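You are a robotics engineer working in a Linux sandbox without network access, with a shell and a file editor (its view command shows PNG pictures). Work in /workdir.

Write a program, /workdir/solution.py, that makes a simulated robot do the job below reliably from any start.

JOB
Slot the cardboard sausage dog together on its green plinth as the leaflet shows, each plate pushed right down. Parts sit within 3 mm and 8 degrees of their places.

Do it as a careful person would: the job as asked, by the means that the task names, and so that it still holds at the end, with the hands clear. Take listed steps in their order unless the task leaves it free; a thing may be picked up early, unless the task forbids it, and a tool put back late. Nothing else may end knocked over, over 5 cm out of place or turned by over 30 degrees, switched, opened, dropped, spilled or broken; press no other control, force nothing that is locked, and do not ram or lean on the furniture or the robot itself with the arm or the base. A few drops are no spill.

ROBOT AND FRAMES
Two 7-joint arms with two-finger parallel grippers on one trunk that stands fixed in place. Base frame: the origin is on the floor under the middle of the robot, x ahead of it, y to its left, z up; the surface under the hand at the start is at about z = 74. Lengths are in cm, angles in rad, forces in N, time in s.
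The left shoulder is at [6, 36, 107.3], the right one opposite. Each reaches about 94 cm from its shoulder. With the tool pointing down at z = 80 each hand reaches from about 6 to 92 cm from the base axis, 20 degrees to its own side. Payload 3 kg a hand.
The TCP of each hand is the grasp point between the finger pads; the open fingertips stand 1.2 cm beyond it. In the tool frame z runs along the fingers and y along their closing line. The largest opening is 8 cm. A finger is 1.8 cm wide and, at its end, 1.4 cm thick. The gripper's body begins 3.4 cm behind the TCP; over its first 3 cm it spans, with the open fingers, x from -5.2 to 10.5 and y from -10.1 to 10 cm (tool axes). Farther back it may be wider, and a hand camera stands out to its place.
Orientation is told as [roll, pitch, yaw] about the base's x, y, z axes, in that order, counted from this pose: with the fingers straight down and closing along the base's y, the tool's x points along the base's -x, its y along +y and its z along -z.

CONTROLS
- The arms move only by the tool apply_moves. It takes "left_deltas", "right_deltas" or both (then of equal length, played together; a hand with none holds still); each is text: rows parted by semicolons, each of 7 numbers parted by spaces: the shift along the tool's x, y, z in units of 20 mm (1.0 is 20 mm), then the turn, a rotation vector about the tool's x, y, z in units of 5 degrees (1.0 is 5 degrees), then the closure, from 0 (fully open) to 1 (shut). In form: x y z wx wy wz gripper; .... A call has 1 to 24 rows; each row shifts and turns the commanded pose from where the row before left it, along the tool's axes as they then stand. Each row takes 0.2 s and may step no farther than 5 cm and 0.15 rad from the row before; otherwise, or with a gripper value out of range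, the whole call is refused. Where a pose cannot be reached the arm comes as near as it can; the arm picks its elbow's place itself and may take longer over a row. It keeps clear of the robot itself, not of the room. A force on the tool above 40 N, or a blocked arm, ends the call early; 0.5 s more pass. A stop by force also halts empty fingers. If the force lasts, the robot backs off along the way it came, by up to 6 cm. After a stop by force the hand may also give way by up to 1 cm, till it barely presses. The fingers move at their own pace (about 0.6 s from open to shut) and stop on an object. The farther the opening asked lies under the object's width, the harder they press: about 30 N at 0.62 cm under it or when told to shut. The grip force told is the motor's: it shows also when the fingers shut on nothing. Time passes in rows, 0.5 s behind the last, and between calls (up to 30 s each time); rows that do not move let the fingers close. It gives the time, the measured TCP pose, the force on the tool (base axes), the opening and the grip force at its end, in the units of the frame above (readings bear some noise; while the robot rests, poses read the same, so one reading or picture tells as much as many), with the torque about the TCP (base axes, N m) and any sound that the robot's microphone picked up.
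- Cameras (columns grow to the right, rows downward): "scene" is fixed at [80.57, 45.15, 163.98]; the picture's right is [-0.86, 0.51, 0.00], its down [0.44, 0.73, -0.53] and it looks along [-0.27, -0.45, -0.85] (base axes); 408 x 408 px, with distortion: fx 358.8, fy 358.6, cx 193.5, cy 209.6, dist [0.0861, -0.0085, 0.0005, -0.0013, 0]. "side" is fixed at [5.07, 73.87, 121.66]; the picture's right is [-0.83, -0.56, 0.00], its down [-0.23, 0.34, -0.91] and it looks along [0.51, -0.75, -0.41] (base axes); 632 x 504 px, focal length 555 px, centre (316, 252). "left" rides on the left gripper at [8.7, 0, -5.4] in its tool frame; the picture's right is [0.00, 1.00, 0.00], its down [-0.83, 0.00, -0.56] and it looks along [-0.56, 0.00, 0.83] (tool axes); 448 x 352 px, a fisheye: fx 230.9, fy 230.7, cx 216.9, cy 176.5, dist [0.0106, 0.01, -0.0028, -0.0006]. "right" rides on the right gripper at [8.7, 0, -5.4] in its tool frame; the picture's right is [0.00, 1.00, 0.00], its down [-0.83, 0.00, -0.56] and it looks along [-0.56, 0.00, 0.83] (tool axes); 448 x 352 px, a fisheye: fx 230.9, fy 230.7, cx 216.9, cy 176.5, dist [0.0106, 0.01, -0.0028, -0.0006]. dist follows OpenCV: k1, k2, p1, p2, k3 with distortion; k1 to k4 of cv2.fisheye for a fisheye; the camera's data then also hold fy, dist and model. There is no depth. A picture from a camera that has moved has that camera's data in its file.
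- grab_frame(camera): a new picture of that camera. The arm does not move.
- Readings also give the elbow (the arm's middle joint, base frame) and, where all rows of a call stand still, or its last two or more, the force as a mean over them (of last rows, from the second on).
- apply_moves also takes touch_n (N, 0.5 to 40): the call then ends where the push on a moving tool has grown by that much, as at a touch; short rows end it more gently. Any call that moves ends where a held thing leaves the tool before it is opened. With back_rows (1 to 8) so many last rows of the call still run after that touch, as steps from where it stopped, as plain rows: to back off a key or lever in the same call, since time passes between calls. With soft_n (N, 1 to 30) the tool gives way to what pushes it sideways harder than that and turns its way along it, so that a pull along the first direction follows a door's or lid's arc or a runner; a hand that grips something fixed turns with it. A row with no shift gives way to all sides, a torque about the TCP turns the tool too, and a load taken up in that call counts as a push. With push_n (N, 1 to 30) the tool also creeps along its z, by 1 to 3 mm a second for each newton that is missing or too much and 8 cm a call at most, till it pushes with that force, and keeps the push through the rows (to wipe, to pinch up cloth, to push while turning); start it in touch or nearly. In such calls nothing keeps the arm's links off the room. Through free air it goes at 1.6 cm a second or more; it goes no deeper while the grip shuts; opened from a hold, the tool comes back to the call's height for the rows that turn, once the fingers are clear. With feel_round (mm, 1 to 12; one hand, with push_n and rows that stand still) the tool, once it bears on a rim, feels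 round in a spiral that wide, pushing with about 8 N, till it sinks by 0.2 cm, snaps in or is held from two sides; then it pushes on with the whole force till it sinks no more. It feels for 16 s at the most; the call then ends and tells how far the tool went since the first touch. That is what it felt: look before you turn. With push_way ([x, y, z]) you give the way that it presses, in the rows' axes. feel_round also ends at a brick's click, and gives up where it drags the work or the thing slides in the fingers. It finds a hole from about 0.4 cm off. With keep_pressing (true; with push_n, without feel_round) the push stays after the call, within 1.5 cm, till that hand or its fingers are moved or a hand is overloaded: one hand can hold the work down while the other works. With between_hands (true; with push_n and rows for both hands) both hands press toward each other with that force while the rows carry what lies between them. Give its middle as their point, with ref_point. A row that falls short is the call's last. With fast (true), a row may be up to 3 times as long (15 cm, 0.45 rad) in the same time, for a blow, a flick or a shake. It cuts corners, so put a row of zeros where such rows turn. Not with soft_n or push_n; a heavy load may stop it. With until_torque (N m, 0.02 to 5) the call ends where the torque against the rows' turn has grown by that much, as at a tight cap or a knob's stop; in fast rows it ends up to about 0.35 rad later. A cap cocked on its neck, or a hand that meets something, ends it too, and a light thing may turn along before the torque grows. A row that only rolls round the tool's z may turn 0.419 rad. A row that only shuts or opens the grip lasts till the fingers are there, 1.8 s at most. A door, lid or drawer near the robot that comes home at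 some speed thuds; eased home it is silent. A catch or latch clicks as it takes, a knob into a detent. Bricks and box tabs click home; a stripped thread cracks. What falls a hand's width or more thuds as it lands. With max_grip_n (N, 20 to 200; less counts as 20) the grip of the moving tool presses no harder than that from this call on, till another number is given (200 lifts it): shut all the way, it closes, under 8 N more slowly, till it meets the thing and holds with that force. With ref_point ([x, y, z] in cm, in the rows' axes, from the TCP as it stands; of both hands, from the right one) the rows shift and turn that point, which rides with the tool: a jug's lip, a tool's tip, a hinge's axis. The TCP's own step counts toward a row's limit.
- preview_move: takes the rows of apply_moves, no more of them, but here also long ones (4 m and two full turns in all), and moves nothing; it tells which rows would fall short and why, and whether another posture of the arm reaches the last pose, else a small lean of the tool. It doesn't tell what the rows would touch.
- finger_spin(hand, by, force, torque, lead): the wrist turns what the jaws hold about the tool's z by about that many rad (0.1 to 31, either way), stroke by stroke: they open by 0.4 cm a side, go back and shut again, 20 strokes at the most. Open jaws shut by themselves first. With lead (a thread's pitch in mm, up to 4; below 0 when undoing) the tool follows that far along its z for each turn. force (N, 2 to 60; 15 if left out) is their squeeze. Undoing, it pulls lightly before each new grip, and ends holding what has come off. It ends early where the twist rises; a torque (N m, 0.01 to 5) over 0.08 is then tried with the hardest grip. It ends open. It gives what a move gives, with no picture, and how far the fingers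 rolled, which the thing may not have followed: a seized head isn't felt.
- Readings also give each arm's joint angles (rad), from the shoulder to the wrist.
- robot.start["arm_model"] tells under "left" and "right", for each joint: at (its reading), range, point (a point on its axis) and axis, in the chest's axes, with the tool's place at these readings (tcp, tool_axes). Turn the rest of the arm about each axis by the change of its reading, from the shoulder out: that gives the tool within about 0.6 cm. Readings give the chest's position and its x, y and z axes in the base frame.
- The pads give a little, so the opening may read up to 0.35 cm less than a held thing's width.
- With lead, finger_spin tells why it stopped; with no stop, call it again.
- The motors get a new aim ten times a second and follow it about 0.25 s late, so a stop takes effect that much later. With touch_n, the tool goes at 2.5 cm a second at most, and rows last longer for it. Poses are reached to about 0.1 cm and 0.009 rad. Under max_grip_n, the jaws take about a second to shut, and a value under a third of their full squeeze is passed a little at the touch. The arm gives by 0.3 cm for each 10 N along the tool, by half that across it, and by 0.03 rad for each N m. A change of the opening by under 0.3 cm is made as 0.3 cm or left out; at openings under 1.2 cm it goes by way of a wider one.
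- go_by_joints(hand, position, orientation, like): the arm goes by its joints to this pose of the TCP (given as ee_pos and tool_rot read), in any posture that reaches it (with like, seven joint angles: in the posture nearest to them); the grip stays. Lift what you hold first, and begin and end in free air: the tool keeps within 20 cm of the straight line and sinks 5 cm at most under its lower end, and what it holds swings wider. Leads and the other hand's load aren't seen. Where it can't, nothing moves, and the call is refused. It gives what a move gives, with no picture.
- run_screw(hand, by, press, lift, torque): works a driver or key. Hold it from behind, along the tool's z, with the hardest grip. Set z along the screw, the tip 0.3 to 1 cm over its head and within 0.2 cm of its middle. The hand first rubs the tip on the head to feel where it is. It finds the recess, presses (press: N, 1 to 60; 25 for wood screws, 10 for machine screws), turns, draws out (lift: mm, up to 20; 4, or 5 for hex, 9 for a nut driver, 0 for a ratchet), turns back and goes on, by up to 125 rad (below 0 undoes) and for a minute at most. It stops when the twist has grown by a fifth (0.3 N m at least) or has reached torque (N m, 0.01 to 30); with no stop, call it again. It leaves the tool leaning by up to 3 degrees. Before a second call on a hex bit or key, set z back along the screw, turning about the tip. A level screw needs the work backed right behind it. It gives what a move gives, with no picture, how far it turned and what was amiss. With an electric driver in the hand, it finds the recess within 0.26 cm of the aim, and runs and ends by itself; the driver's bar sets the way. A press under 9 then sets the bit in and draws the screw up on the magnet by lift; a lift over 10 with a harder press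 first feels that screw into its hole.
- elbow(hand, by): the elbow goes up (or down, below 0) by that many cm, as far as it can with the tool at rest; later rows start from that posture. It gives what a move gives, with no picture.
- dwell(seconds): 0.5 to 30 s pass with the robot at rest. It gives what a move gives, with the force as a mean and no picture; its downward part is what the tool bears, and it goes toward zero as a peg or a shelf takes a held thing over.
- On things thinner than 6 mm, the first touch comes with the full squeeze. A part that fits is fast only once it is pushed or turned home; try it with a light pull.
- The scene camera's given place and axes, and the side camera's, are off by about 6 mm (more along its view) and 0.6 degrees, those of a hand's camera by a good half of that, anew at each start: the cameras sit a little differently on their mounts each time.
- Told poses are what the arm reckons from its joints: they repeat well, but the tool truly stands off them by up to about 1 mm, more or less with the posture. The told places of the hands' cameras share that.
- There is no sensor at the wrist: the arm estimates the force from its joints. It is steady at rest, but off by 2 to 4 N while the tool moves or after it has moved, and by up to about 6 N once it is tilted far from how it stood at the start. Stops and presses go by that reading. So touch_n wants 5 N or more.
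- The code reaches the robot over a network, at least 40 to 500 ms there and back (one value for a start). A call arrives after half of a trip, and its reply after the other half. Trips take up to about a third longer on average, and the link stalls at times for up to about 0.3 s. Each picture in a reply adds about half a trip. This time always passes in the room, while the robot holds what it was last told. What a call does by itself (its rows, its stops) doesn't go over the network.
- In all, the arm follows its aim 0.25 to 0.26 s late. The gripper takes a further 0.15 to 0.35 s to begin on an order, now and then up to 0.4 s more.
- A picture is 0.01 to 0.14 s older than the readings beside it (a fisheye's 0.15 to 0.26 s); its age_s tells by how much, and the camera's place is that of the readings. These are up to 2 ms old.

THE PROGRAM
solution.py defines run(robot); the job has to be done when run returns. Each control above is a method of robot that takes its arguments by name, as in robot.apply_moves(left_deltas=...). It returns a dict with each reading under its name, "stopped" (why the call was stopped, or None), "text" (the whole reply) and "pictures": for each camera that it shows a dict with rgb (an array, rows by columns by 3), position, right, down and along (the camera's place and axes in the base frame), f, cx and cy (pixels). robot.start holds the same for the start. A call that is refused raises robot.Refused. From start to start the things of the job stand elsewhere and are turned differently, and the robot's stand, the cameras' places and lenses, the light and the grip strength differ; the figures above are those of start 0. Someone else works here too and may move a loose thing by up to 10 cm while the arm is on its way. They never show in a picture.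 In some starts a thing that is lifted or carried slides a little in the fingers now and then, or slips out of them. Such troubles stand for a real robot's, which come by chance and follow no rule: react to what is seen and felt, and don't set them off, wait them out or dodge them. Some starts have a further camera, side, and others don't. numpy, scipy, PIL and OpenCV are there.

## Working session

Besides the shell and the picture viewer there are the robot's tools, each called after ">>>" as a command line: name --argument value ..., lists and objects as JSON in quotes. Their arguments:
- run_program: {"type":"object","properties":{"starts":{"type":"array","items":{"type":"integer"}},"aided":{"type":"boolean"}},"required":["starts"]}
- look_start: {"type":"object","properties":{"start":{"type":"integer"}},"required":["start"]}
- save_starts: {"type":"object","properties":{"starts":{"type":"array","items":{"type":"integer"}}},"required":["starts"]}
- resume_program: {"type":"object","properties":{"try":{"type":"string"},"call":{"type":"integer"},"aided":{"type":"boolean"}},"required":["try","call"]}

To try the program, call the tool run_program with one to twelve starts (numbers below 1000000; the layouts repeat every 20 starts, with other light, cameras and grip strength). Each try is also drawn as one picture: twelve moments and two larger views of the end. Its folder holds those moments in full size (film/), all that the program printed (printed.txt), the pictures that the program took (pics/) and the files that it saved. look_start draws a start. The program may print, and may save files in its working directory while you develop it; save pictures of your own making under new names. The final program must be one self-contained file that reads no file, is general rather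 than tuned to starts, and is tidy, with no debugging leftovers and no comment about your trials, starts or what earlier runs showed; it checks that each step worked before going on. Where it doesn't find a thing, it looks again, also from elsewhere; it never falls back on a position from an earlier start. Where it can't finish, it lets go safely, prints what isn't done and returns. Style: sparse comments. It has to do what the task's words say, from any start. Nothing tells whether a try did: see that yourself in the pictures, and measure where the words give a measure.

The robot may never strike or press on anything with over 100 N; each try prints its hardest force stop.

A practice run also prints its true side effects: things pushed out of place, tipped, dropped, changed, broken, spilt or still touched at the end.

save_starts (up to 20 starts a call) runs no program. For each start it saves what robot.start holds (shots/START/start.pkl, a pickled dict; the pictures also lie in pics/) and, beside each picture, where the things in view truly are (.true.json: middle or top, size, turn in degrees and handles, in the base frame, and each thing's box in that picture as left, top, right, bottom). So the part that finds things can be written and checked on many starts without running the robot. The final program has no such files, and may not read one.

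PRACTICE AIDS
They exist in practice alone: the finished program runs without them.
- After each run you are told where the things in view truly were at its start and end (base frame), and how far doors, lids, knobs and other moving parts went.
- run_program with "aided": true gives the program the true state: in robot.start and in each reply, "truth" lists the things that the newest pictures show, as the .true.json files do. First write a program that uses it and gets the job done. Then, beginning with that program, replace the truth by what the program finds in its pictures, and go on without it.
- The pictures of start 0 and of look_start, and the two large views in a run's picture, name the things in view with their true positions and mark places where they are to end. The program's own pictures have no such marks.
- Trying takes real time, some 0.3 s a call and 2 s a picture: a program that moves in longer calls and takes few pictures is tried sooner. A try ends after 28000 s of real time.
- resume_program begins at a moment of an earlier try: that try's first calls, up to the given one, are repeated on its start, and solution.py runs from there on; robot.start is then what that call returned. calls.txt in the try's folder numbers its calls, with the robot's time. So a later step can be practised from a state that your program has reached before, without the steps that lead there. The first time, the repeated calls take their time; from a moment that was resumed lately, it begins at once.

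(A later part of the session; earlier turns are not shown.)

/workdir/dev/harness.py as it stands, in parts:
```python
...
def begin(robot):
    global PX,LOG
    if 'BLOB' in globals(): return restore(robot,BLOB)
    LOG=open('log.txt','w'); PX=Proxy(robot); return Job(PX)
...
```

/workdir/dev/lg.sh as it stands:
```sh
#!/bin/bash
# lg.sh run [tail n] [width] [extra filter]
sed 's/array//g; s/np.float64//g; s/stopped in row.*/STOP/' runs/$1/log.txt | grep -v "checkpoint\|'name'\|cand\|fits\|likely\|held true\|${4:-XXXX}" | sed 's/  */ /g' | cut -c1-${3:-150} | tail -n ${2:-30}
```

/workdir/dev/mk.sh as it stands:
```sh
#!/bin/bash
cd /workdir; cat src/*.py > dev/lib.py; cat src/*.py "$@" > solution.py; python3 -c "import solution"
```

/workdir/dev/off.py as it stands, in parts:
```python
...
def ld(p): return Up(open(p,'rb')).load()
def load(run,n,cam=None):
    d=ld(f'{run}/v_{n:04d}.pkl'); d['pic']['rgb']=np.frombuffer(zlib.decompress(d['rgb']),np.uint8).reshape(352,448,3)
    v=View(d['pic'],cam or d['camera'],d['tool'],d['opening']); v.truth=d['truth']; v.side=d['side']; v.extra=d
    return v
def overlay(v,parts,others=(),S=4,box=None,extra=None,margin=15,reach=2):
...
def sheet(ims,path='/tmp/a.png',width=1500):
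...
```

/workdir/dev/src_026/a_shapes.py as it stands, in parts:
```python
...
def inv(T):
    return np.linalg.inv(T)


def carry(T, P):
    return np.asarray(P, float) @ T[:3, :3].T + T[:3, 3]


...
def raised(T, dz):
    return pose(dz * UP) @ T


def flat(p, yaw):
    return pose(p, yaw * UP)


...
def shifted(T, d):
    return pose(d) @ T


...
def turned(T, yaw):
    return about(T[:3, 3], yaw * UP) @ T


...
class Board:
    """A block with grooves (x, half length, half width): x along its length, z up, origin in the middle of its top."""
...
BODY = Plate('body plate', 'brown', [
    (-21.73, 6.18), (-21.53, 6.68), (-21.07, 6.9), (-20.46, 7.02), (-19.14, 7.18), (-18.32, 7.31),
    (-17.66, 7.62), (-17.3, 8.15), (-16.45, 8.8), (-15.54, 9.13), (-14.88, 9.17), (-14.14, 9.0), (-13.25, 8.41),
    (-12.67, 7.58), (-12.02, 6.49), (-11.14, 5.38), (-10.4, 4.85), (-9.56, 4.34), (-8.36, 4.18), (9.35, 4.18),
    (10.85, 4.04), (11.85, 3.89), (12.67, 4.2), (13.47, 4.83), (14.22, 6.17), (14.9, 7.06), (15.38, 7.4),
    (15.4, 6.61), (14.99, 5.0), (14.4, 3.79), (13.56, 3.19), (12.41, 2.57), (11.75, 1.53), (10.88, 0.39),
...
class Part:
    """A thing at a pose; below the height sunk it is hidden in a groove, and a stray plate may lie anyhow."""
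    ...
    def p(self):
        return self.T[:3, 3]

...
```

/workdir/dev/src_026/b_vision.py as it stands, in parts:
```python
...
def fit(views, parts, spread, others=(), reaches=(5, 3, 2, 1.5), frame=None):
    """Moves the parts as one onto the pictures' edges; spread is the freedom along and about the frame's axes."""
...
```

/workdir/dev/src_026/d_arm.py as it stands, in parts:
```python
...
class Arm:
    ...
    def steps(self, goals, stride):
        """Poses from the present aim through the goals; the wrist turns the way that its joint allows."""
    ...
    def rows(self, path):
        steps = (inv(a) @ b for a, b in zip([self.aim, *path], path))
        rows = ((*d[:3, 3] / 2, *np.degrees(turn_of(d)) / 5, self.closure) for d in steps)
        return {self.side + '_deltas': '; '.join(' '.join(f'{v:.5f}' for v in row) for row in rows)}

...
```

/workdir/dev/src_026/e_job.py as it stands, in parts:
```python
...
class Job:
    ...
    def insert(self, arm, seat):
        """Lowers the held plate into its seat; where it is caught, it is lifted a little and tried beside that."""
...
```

View /tmp/a.png

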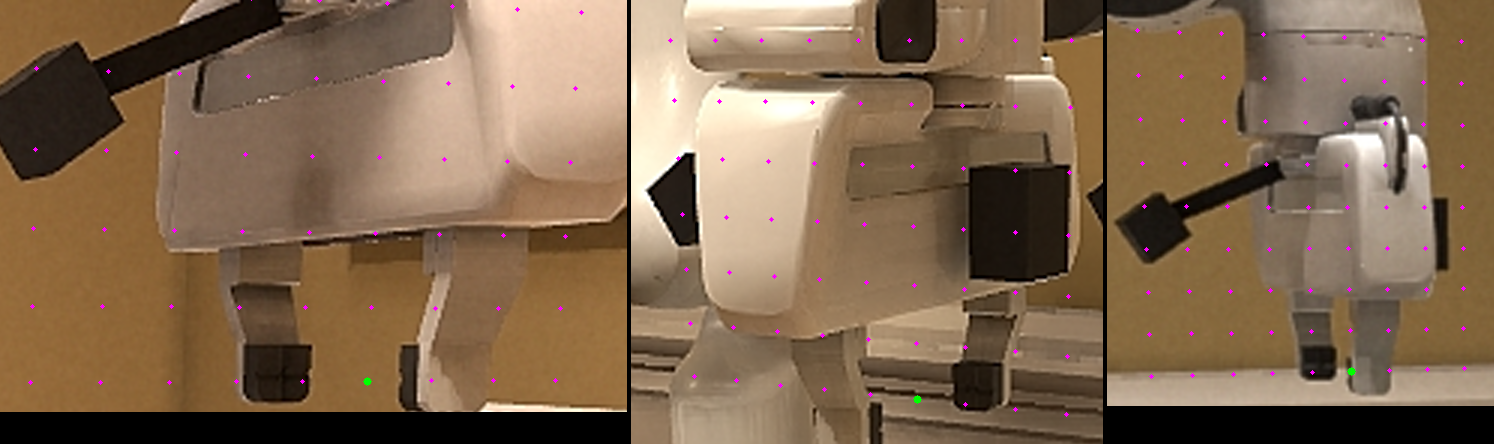

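```bash
cd /workdir; cat > /tmp/t.py <<'E'
import sys; sys.path.insert(0,'/workdir/dev')
from off import *
run='runs/026_start111'; J,_=ld(run+'/ck_0034.pkl'); ims=[]
for arm,ns in ((J.left,(6,8)),(J.right,(21,23))):
    ps=[p for p in J.waiting if p.shape is not BODY and (p.p[1]-J.middle)*arm.sign>0]
    yaw=np.arctan2(*np.mean([np.sign(-p.T[1,0])*p.T[1::-1,0] for p in ps],0)); Q=carry(inv(flat((0,0,0),yaw)),[p.p for p in ps])
    c=carry(flat((0,0,0),yaw),(Q.min(0)+Q.max(0))/2); print(np.ptp(Q,axis=0),np.degrees(yaw),c)
    T=flat((*c[:2],J.floor+1.4),yaw)
    vs=[load(run,n,arm.camera) for n in ns]
    best=[]
    for L in np.arange(17,19.6,0.2):
      for W in np.arange(24,26.6,0.2):
        R=Part(Board('rack','wood',(L,W,1.4),[]),T); s=fit(vs,[R],(0.2,0.2,0.02,0.001,0.001,0.01),J.waiting,(3,2)); best.append((round(s,2),round(L,1),round(W,1),(R.p-T[:3,3]).round(2).tolist()))
    best.sort(reverse=True); print(best[:4])
    R=Part(Board('rack','wood',(*best[0][1:3],1.4),[]),T)
    ims.append(overlay(vs[0],[R],S=2))
sheet(ims)
E
python3 /tmp/t.py
```

```text
[ 9.044 22.756  0.14 ] -86.50358866112491 [59.62  34.609 74.957]
[(np.float64(0.55), np.float64(17.0), np.float64(24.8), [0.06, -0.07, -0.03]), (np.float64(0.55), np.float64(17.0), np.float64(24.4), [0.25, -0.06, -0.03]), (np.float64(0.55), np.float64(17.0), np.float64(24.0), [0.43, -0.04, -0.02]), (np.float64(0.54), np.float64(17.0), np.float64(25.2), [-0.11, -0.08, -0.03])]
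[ 8.992 22.437  0.216] -85.32273646733832 [ 63.569 -23.2    74.862]
[(np.float64(0.64), np.float64(17.2), np.float64(24.4), [0.03, -0.2, 0.0]), (np.float64(0.63), np.float64(17.2), np.float64(24.8), [-0.16, -0.21, -0.0]), (np.float64(0.62), np.float64(17.2), np.float64(26.0), [-0.72, -0.25, -0.01]), (np.float64(0.62), np.float64(17.2), np.float64(25.6), [-0.53, -0.24, -0.01])]
```

View /tmp/a.png

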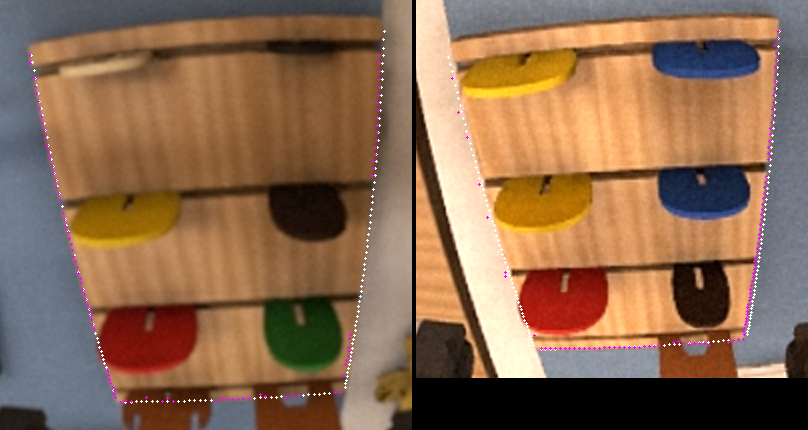

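```bash
cd /workdir; cat > /tmp/t.py <<'E'
import sys; sys.path.insert(0,'/workdir/dev')
from off import *
out=[]
for k in (2,5,8,11,13,17):
    st=pickle.load(open(f'shots/{k}/start.pkl','rb')); pic=st['pictures']['scene']
    tr=json.load(open(f'shots/{k}/pics/000_scene.true.json')); tr=tr if isinstance(tr,list) else next(v for v in tr.values() if isinstance(v,list))
    ps=[t for t in tr if 'plinth' not in t['name'] and 'body' not in t['name']]
    yaw=np.radians(ps[0]['yaw']+90); Q=carry(inv(flat((0,0,0),yaw)),[t['centre'] for t in ps]); c=carry(flat((0,0,0),yaw),(Q.min(0)+Q.max(0))/2)
    T=flat((*c[:2],74.6),yaw); pl=[t for t in tr if 'plinth' in t['name']]; bo=[t for t in tr if 'body' in t['name']]
    print(k,np.ptp(Q,axis=0)[:2],[carry(inv(T),t['centre'])[:2] for t in pl+bo],round(np.degrees(yaw)))
    xs,ys=np.arange(32,-25,-0.2),np.arange(52,-52,-0.2); X,Y=np.meshgrid(xs,ys,indexing='ij')
    q=(carry(T,np.stack([X,Y,0*X],-1).reshape(-1,3))-pic['position'])@np.array([pic[k] for k in('right','down','along')]).T
    uv=cv2.projectPoints(q,np.zeros(3),np.zeros(3),np.array([[pic['f'],0,pic['cx']],[0,pic.get('fy',pic['f']),pic['cy']],[0,0,1.]]),np.array(pic.get('dist',[0]*5),float))[0].reshape(*X.shape,2).astype(np.float32)
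    im=cv2.remap(pic['rgb'],uv,None,cv2.INTER_LINEAR)
    for x in range(-20,31,10):
        for y in range(-50,51,10): cv2.circle(im,(int((52-y)*5),int((32-x)*5)),2,(255,0,255) if x or y else (0,255,0),-1)
    out.append(im)
sheet(out,width=1100)
E
python3 /tmp/t.py
```

```text
2 [22.647 66.842] [array([ 5.466, -2.075]), array([-9.471,  0.146])] -3
5 [22.27 66.88] [array([ 5.516, -1.997]), array([-9.55 ,  0.067])] 1
8 [22.236 66.856] [array([ 5.525, -1.988]), array([-9.556,  0.087])] -2
11 [22.324 66.89 ] [array([ 3.253, -0.041]), array([-9.472,  0.047])] 4
13 [22.263 66.866] [array([6.205, 3.624]), array([-9.451,  0.146])] -5
17 [22.3 66.8] [array([ 5.55, -2.1 ]), array([-9.45,  0.1 ])] 0
```

View /tmp/a.png

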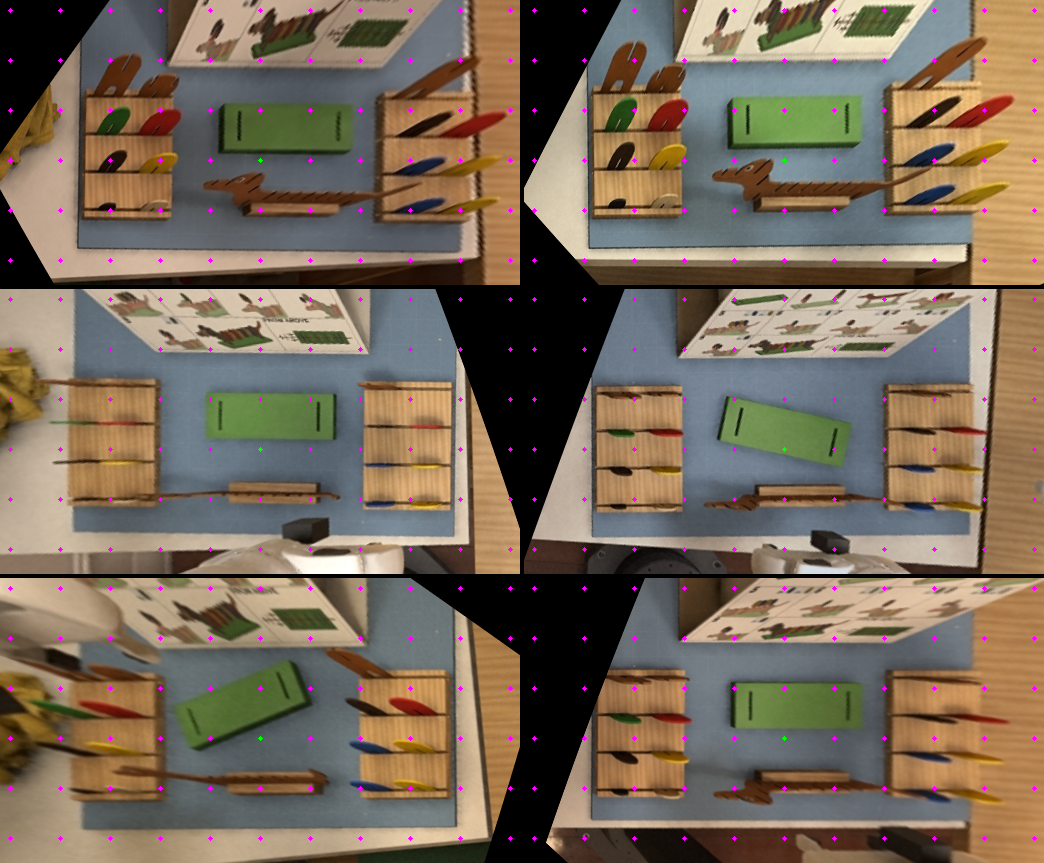

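```bash
cd /workdir; dev/lg.sh 026_start107 22 420 | cut -c1-420; cat dev/ck.py; python3 - <<'E'
import pickle; st=pickle.load(open('/workdir/shots/7/start.pkl','rb')); print(st['arm_model']['left']['range'], st['arm_model']['right']['range'])
E
```

```text
[232 404s] measure body plate 0.95 [-0.04 -0.07 0. ] [-0.06 0.03 0.08]
[235 410s] sink 1.32 of 1.25 (2.95, 2.0, 4.95) [-0.4 0.3 -0.4]
[239 416s] press 0.06 [-1.4 0.2 5.1]
[240 417s] final yellow rib [ 0.07 -0.02 0.14] dyaw -0.1 tilt 0
[244 422s] take right blue rib 0.98 [-0.02 0.17 0.05] [ 0.53 -0.73 -0. ]
[244 422s] true-est blue rib [0.01 0.08 0.03] dyaw 0.2 tilt 0
[249 437s] SETBACK chaos: dropped blue rib at row 13 [60.28 1.02 93.34]
[260 458s] found blue rib [48.17 -0.63 77.17] [ 0.97 -0.25 0.05] [ 0.25 0.97 -0.01]
[260 458s] true-est blue rib [ 0.13 -0.07 -0.07] dyaw 18.2 tilt 90
[265 471s] rescue right blue rib 0.87 [48.27 -0.71 77.13] [ 0.96 -0.27 0. ] [ 0.27 0.96 -0.01]
[265 471s] true-est blue rib [ 0.03 0.01 -0.03] dyaw -84.9 tilt 90
[266 471s] grip right blue rib faces [48.27 -0.7 78.49] [ 0. 0. -1.] -0.27 2.02
[270 481s] down -0.06 None
[271 482s] shut 0.35
[274 490s] lay flat [40.88 25.05 0. ] [ 0.49 -0.28 -0.83] 1.05 4.05
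[291 524s] found blue rib [40.39 25.28 74.83] [ 0.48 0.87 -0.04] [-0.02 -0.04 -1. ]
[291 524s] true-est blue rib [ 0.11 0.12 -0.03] dyaw -1.0 tilt 90
[293 536s] SETBACK the left arm was stopped: left hand out of reach, approached as far as the arm can None
[294 537s] SETBACK the left arm was stopped: left hand out of reach, approached as far as the arm can None
[295 538s] SETBACK the left arm was stopped: left hand out of reach, approached as far as the arm can None
[296 539s] SETBACK the left arm was stopped: left hand out of reach, approached as far as the arm can None
[296 539s] EXC Enough('stuck') 
import sys; sys.path.insert(0,'/workdir/dev')
from off import *
run=sys.argv[1]
for f in sorted(glob.glob(f'runs/{run}/ck_*.pkl')):
    J,n=ld(f)
    print(n,'dog',len(J.dog),'wait',len(J.waiting),'missing',[s.name for s in J.missing],'|',*[f"{p.shape.name} {p.centre.round(1)} up{p.T[:3,1].round(2)} n{p.T[:3,2].round(2)}" for p in J.waiting if p.stray],'|',*[f"{a.side} {a.p.round(1)} o{a.opening:.1f} {a.load and a.load.shape.name} {str(a.stop)[:60]}" for a in J.arms if a.load or a.stop])
[[-2.86234, 2.86234], [-1.72788, 1.72788], [-2.86234, 2.86234], [0.10472, 3.03687], [-2.86234, 2.86234], [-0.57596, 3.12414], [-3.64774, 2.07694]] [[-2.86234, 2.86234], [-1.72788, 1.72788], [-2.86234, 2.86234], [0.10472, 3.03687], [-2.86234, 2.86234], [-0.57596, 3.12414], [-3.64774, 2.07694]]
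```

```bash
cd /workdir; python3 dev/ck.py 026_start107 | tail -4 | cut -c1-330; cat > /tmp/probe.py <<'E'
def run(robot):
    J=begin(robot); a=J.left; a.aim=a.T
    def show(r,l): builtins.print(l,r['left_ee_pos'],r['left_tool_rot'],r['left_joint angles'],r['left_elbow'],[k for k in r if 'reach' in k or 'short' in k])
    show(robot.start,'start'); builtins.print(robot.start['text'][:500])
    for name,g in (('up',raised(a.T,5)),('turn',turned(a.T,-0.5)),('turn+',turned(a.T,0.5)),('out',shifted(a.T,(5,0,0)))):
        r=robot.preview_move(**a.rows(a.steps([g],4))); builtins.print(name,r['text'][:330])
E
echo "BLOB='$(base64 -w0 runs/026_start107/ck_0293.pkl)'" > /tmp/blob.py; dev/mk.sh dev/harness.py /tmp/blob.py /tmp/probe.py
```

```text
293 dog 9 wait 7 missing [] | blue rib [40.4 25.3 74.8] up[ 0.48  0.87 -0.04] n[-0.02 -0.04 -1.  ] | left [39.4 22.7 86.3] o0.0 None left hand out of reach, approached as far as the arm can
294 dog 9 wait 7 missing [] | blue rib [40.4 25.3 74.8] up[ 0.48  0.87 -0.04] n[-0.02 -0.04 -1.  ] | left [39.4 22.8 86.2] o0.0 None left hand out of reach, approached as far as the arm can
295 dog 9 wait 7 missing [] | blue rib [40.4 25.3 74.8] up[ 0.48  0.87 -0.04] n[-0.02 -0.04 -1.  ] | left [39.4 22.7 86.1] o0.0 None left hand out of reach, approached as far as the arm can
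296 dog 9 wait 7 missing [] | blue rib [40.4 25.3 74.8] up[ 0.48  0.87 -0.04] n[-0.02 -0.04 -1.  ] | left [39.4 22.8 86.1] o0.0 None left hand out of reach, approached as far as the arm can
```

>>> resume_program --try "runs/026_start107" --call 293 --aided true

```text
start 107: the program crashed; ended at 537 s after 3 calls; force stops 0; side effects: none; picture: runs/028_start107/film.png
truly, at the start (base frame, cm): green plinth middle [60.8, 9.2, 75.3], turned -92.0 degrees; body plate middle [45.9, 12.0, 79.8], turned -92.0 degrees; leg plate middle [67.9, 44.4, 79.4], turned -92.0 degrees; leg plate middle [65.4, -13.6, 79.4], turned -92.0 degrees; red rib middle [60.1, 35.9, 78.2], turned -92.0 degrees; yellow rib middle [52.7, 36.2, 77.9], turned -92.0 degrees; red rib middle [57.7, -22.1, 78.2], turned -92.0 degrees; yellow rib middle [50.3, -21.7, 77.9], turned -92.0 degrees; blue rib middle [43.3, -12.6, 77.7], turned -92.0 degrees; yellow rib middle [42.9, -21.4, 77.9], turned -92.0 degrees; blue rib middle [50.7, -13.0, 77.7], turned -92.0 degrees; green collar middle [60.5, 44.7, 78.4], turned -92.0 degrees; head plate middle [67.5, 35.6, 77.7], turned -92.0 degrees; muzzle plate middle [45.3, 36.5, 77.0], turned -92.0 degrees; nose plate middle [45.7, 45.3, 76.5], turned -92.0 degrees; ear plate middle [53.1, 45.0, 78.2], turned -92.0 degrees
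truly, at the end (base frame, cm): green plinth middle [60.5, 8.2, 75.3], turned -92.0 degrees; body plate middle [60.6, 11.3, 83.4], turned -91.0 degrees; leg plate middle [60.7, 17.8, 79.4], turned -2.0 degrees; leg plate middle [60.3, -1.4, 79.4], turned 178.0 degrees; red rib middle [60.7, 15.4, 81.0], turned -1.0 degrees; yellow rib middle [60.6, 13.0, 81.0], turned -1.0 degrees; red rib middle [60.6, 10.6, 81.0], turned 178.0 degrees; yellow rib middle [60.4, 3.4, 81.0], turned 178.0 degrees; blue rib middle [60.5, 5.8, 81.0], turned 178.0 degrees; yellow rib middle [60.5, 8.2, 81.0], turned 178.0 degrees; blue rib middle [40.5, 25.4, 74.8], turned 150.0 degrees; green collar middle [60.4, 44.7, 78.4], turned -93.0 degrees; head plate middle [67.4, 35.6, 77.7], turned -92.0 degrees; muzzle plate middle [45.3, 36.5, 77.0], turned -92.0 degrees; nose plate middle [45.6, 45.3, 76.5], turned -93.0 degrees; ear plate middle [53.0, 45.0, 78.2], turned -93.0 degrees
start [39.38, 22.74, 86.3] [0.01, 0.012, 1.682] [-2.496, 0.099, 2.857, 2.855, -0.031, 0.386, 2.073] [11.19, 34.99, 139.5] ['left hand out of reach, approached as far as the arm can']
t: 536.5
left_ee_pos: [39.38, 22.74, 86.3]
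left_tool_rot: [0.01, 0.012, 1.682]
left_contact_force: [-0.6, 0.7, -0.5]
left_wrist_torque: [-0.06, -0.25, -0.03]
left_gripper_width: 0.0
left_gripper_force: 26.1
left_joint angles: [-2.496, 0.099, 2.857, 2.855, -0.031, 0.386, 2.073]
left_elbow: [11.19, 34.99, 139.5]
left hand out of reach, approached as far as the arm can: row 8 (row 8: joint 3, 7 at its end (1 is at the shoulder); short by 0.2 cm and 0.07 rad)
right_ee_pos: [49.91, -33.96, 96.47]
rig
up left hand would fall short: row 2 (row 2: joint 3, 7 at its end (1 is at the shoulder); short by 1.8 cm and 0.017 rad; another posture of the arm reaches the last pose)
turn every row is in reach
Traceback (most recent call last):
  File "solution.py", line 1807, in run
    r=robot.preview_move(**a.rows(a.steps([g],4))); builtins.print(name,r['text'][:330])
Refused: the rows must be a list of 1 to 24 entries
```

```bash
cd /workdir; grep -n -A14 "handed" runs/026_start108/log.txt | grep -v "cand\|fits\|likely\|checkpoint" | sed 's/array//g; s/  */ /g' | cut -c1-170 | head -50; grep -c handed runs/02[0-6]*/log.txt | grep -v ":0" | tr '\n' ' '; grep -h -A2 "handed" runs/02[0-6]*/log.txt | grep touch | sed 's/.*touch//' | tr '\n' ' '
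```

```text
197:[565 1122s] handed 0.39 5.54 [-1.9 -3.3 -1. ] [ 0. -0.6 -1.6]
198-[572 1140s] touch 0.04
199-[579 1150s] rescue left leg plate 0.88 [68.76 14.39 74.89] [-0. 1. 0.02] [-0.01 0.02 -1. ]
200-[579 1150s] true-est leg plate [ 0.04 0.01 -0.09] dyaw -0.2 tilt 90
201-[580 1150s] grip left leg plate edges [68.86 14.4 75.91] [ 0. 0. -1.] -1.57 7.0
202-[585 1158s] down 0.08 None
203-[586 1160s] shut 5.52
204-[589 1167s] lay flat [68.7 14.36 0. ] [ 0. 0. -1.] 4.71 1.85
208-[605 1196s] found leg plate [68.77 14.39 74.88] [0. 1. 0.01] [-0. 0.01 -1. ]
209-[605 1196s] true-est leg plate [ 0.03 0.01 -0.08] dyaw 0.1 tilt 90
210-[609 1208s] rescue left leg plate 0.87 [68.79 14.35 74.88] [-0.01 1. 0.02] [-0.03 0.02 -1. ]
211-[609 1208s] true-est leg plate [ 0.01 0.05 -0.08] dyaw -0.3 tilt 90
--
247:[711 1419s] handed 0.39 5.52 [ 2.2 -0.4 -1.2] [-0.9 0.4 -2.1]
248-[718 1437s] touch 0.01
249-[726 1451s] rescue left leg plate 0.78 [68.91 14.4 74.81] [0. 1. 0.01] [ 0.02 -0.01 1. ]
250-[726 1451s] true-est leg plate [-0.01 -0. -0.01] dyaw 0.1 tilt 90
251-[727 1451s] grip left leg plate edges [68.81 14.4 75.81] [ 0. 0. -1.] 4.71 7.01
252-[735 1463s] down -0.04 None
253-[736 1465s] shut 5.52
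254-[739 1472s] lay flat [68.7 14.36 0. ] [ 0. 0. -1.] 4.71 1.87
258-[755 1500s] found leg plate [68.52 14.33 74.88] [-0. 1. 0.02] [-0.01 -0.02 1. ]
259-[755 1500s] true-est leg plate [ 0.08 -0.03 -0.08] dyaw -0.0 tilt 90
260-[760 1518s] rescue left leg plate 0.84 [68.56 14.4 74.86] [ 0. 1. -0.01] [0.03 0.01 1. ]
261-[760 1518s] true-est leg plate [ 0.04 -0.1 -0.06] dyaw 0.0 tilt 90
--
321:[921 1862s] handed 0.39 5.52 [ 1.5 -2.6 -0.4] [-1.3 0. -0.8]
322-[928 1879s] touch 0.2
323-[935 1889s] rescue right leg plate 0.89 [ 56.73 -11.08 76.43] [-1. 0.01 0.05] [-0.05 -0. -1. ]
324-[935 1889s] true-est leg plate [ 0.07 -0.02 -0.03] dyaw 0.4 tilt 87
325-[936 1889s] grip right leg plate sides [ 56.73 -10.98 77.43] [ 0. 0. -1.] 3.13 7.0
326-[941 1900s] down 0.26 None
327-[942 1902s] shut 5.54
328:[953 1928s] handed 0.39 5.52 [-1.2 1.7 0.6] [ 0.2 -3. -3. ]
329-[959 1943s] SETBACK the left arm was stopped: stopped in row 13 (left hand): the force on the tool passed its limit at 58 N (the r None
331-[961 1948s] touch -0.56
332-[968 1958s] take left leg plate 0.92 [0.04 0.1 0.08] [-0.18 0.02 0.06]
333-[968 1958s] true-est leg plate [ 0.08 -0.02 -0.07] dyaw 0.1 tilt 0
334-[976 1976s] measure plinth 0.83 [ 0.02 -0.04 -0.01] [0.01 0.02 0.08]
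335-[979 1981s] held true-est [ 0.11 -0.04 -0.04] tilt 11 minus host [ 0.02 -0. -0.07]
336-[980 1984s] sink 0.11 of 0.0 (1.0, 1.0, 1.6) [-1.1 -0.9 -0.6]
337-[980 1984s] room 4.89 -1.0 0.0 5.89
338-[984 1992s] measure plinth 0.84 [-0.05 -0.16 0.03] [-0.01 -0.03 0.12]
339-[985 1995s] held true-est [ 0.05 0.01 -0.11] tilt 11 minus host [ 0.01 -0. -0.11]
340-[986 1998s] sink 0.09 of 0.0 (1.0, 1.0, 1.6) [-1.4 1. -0.5]
341-[993 2008s] check leg plate 0.76 [ 0.09 0.15 -0.01] [0.23 0.05 0.22]
runs/022_start11/log.txt:1 runs/025_start6/log.txt:1 runs/026_start101/log.txt:1 runs/026_start103/log.txt:3 runs/026_start104/log.txt:1 runs/026_start108/log.txt:4 runs/026_start109/log.txt:1 runs/026_start113/log.txt:2  0.09  0.08  0.0  0.01  0.11  0.05  0.03  0.04  0.01  0.2  0.16  0.06  0.03 
```

```bash
cd /workdir; cat > /tmp/t.py <<'E'
import sys; sys.path.insert(0,'/workdir/dev')
from off import *
for k in range(20):
    tr={}
    for f in glob.glob(f'shots/{k}/pics/*.true.json'):
        t=json.load(open(f)); t=t if isinstance(t,list) else next(v for v in t.values() if isinstance(v,list))
        for x in t: tr[x['name']]=x
    b,p=tr['body plate'],tr['green plinth']; T=flat((*b['centre'][:2],0),np.radians((b['yaw']+180)%180-90))
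    print(k,(carry(inv(T),p['centre'])[:2]+(-9.5,0.1)).round(1),(p['yaw']-b['yaw']+90)%180-90,end=' | ')
E
python3 /tmp/t.py
```

```text
0 [ 5.5 -1.9] 0.0 | 1 [ 5.4 -2.1] 0.0 | 2 [ 5.4 -2.1] 0.0 | 3 [ 5.4 -2.1] 0.0 | 4 [4.7 3.2] -9.0 | 5 [ 5.6 -2. ] 0.0 | 6 [ 5.6 -5.1] 36.0 | 7 [ 5.5 -2.1] 0.0 | 8 [ 5.6 -2. ] 0.0 | 9 [ 5.5 -2. ] 0.0 | 10 [ 6.5 -5.8] -18.0 | 11 [3.2 0. ] -13.0 | 12 [ 3.9 -1.1] 10.0 | 13 [6.2 3.6] 21.0 | 14 [6.8 0.3] 2.0 | 15 [ 5.5 -2.1] 0.0 | 16 [ 5.5 -2.1] 0.0 | 17 [ 5.5 -2.1] 0.0 | 18 [3.6 1.1] -14.0 | 19 [ 5.5 -1.9] 0.0 | 
```

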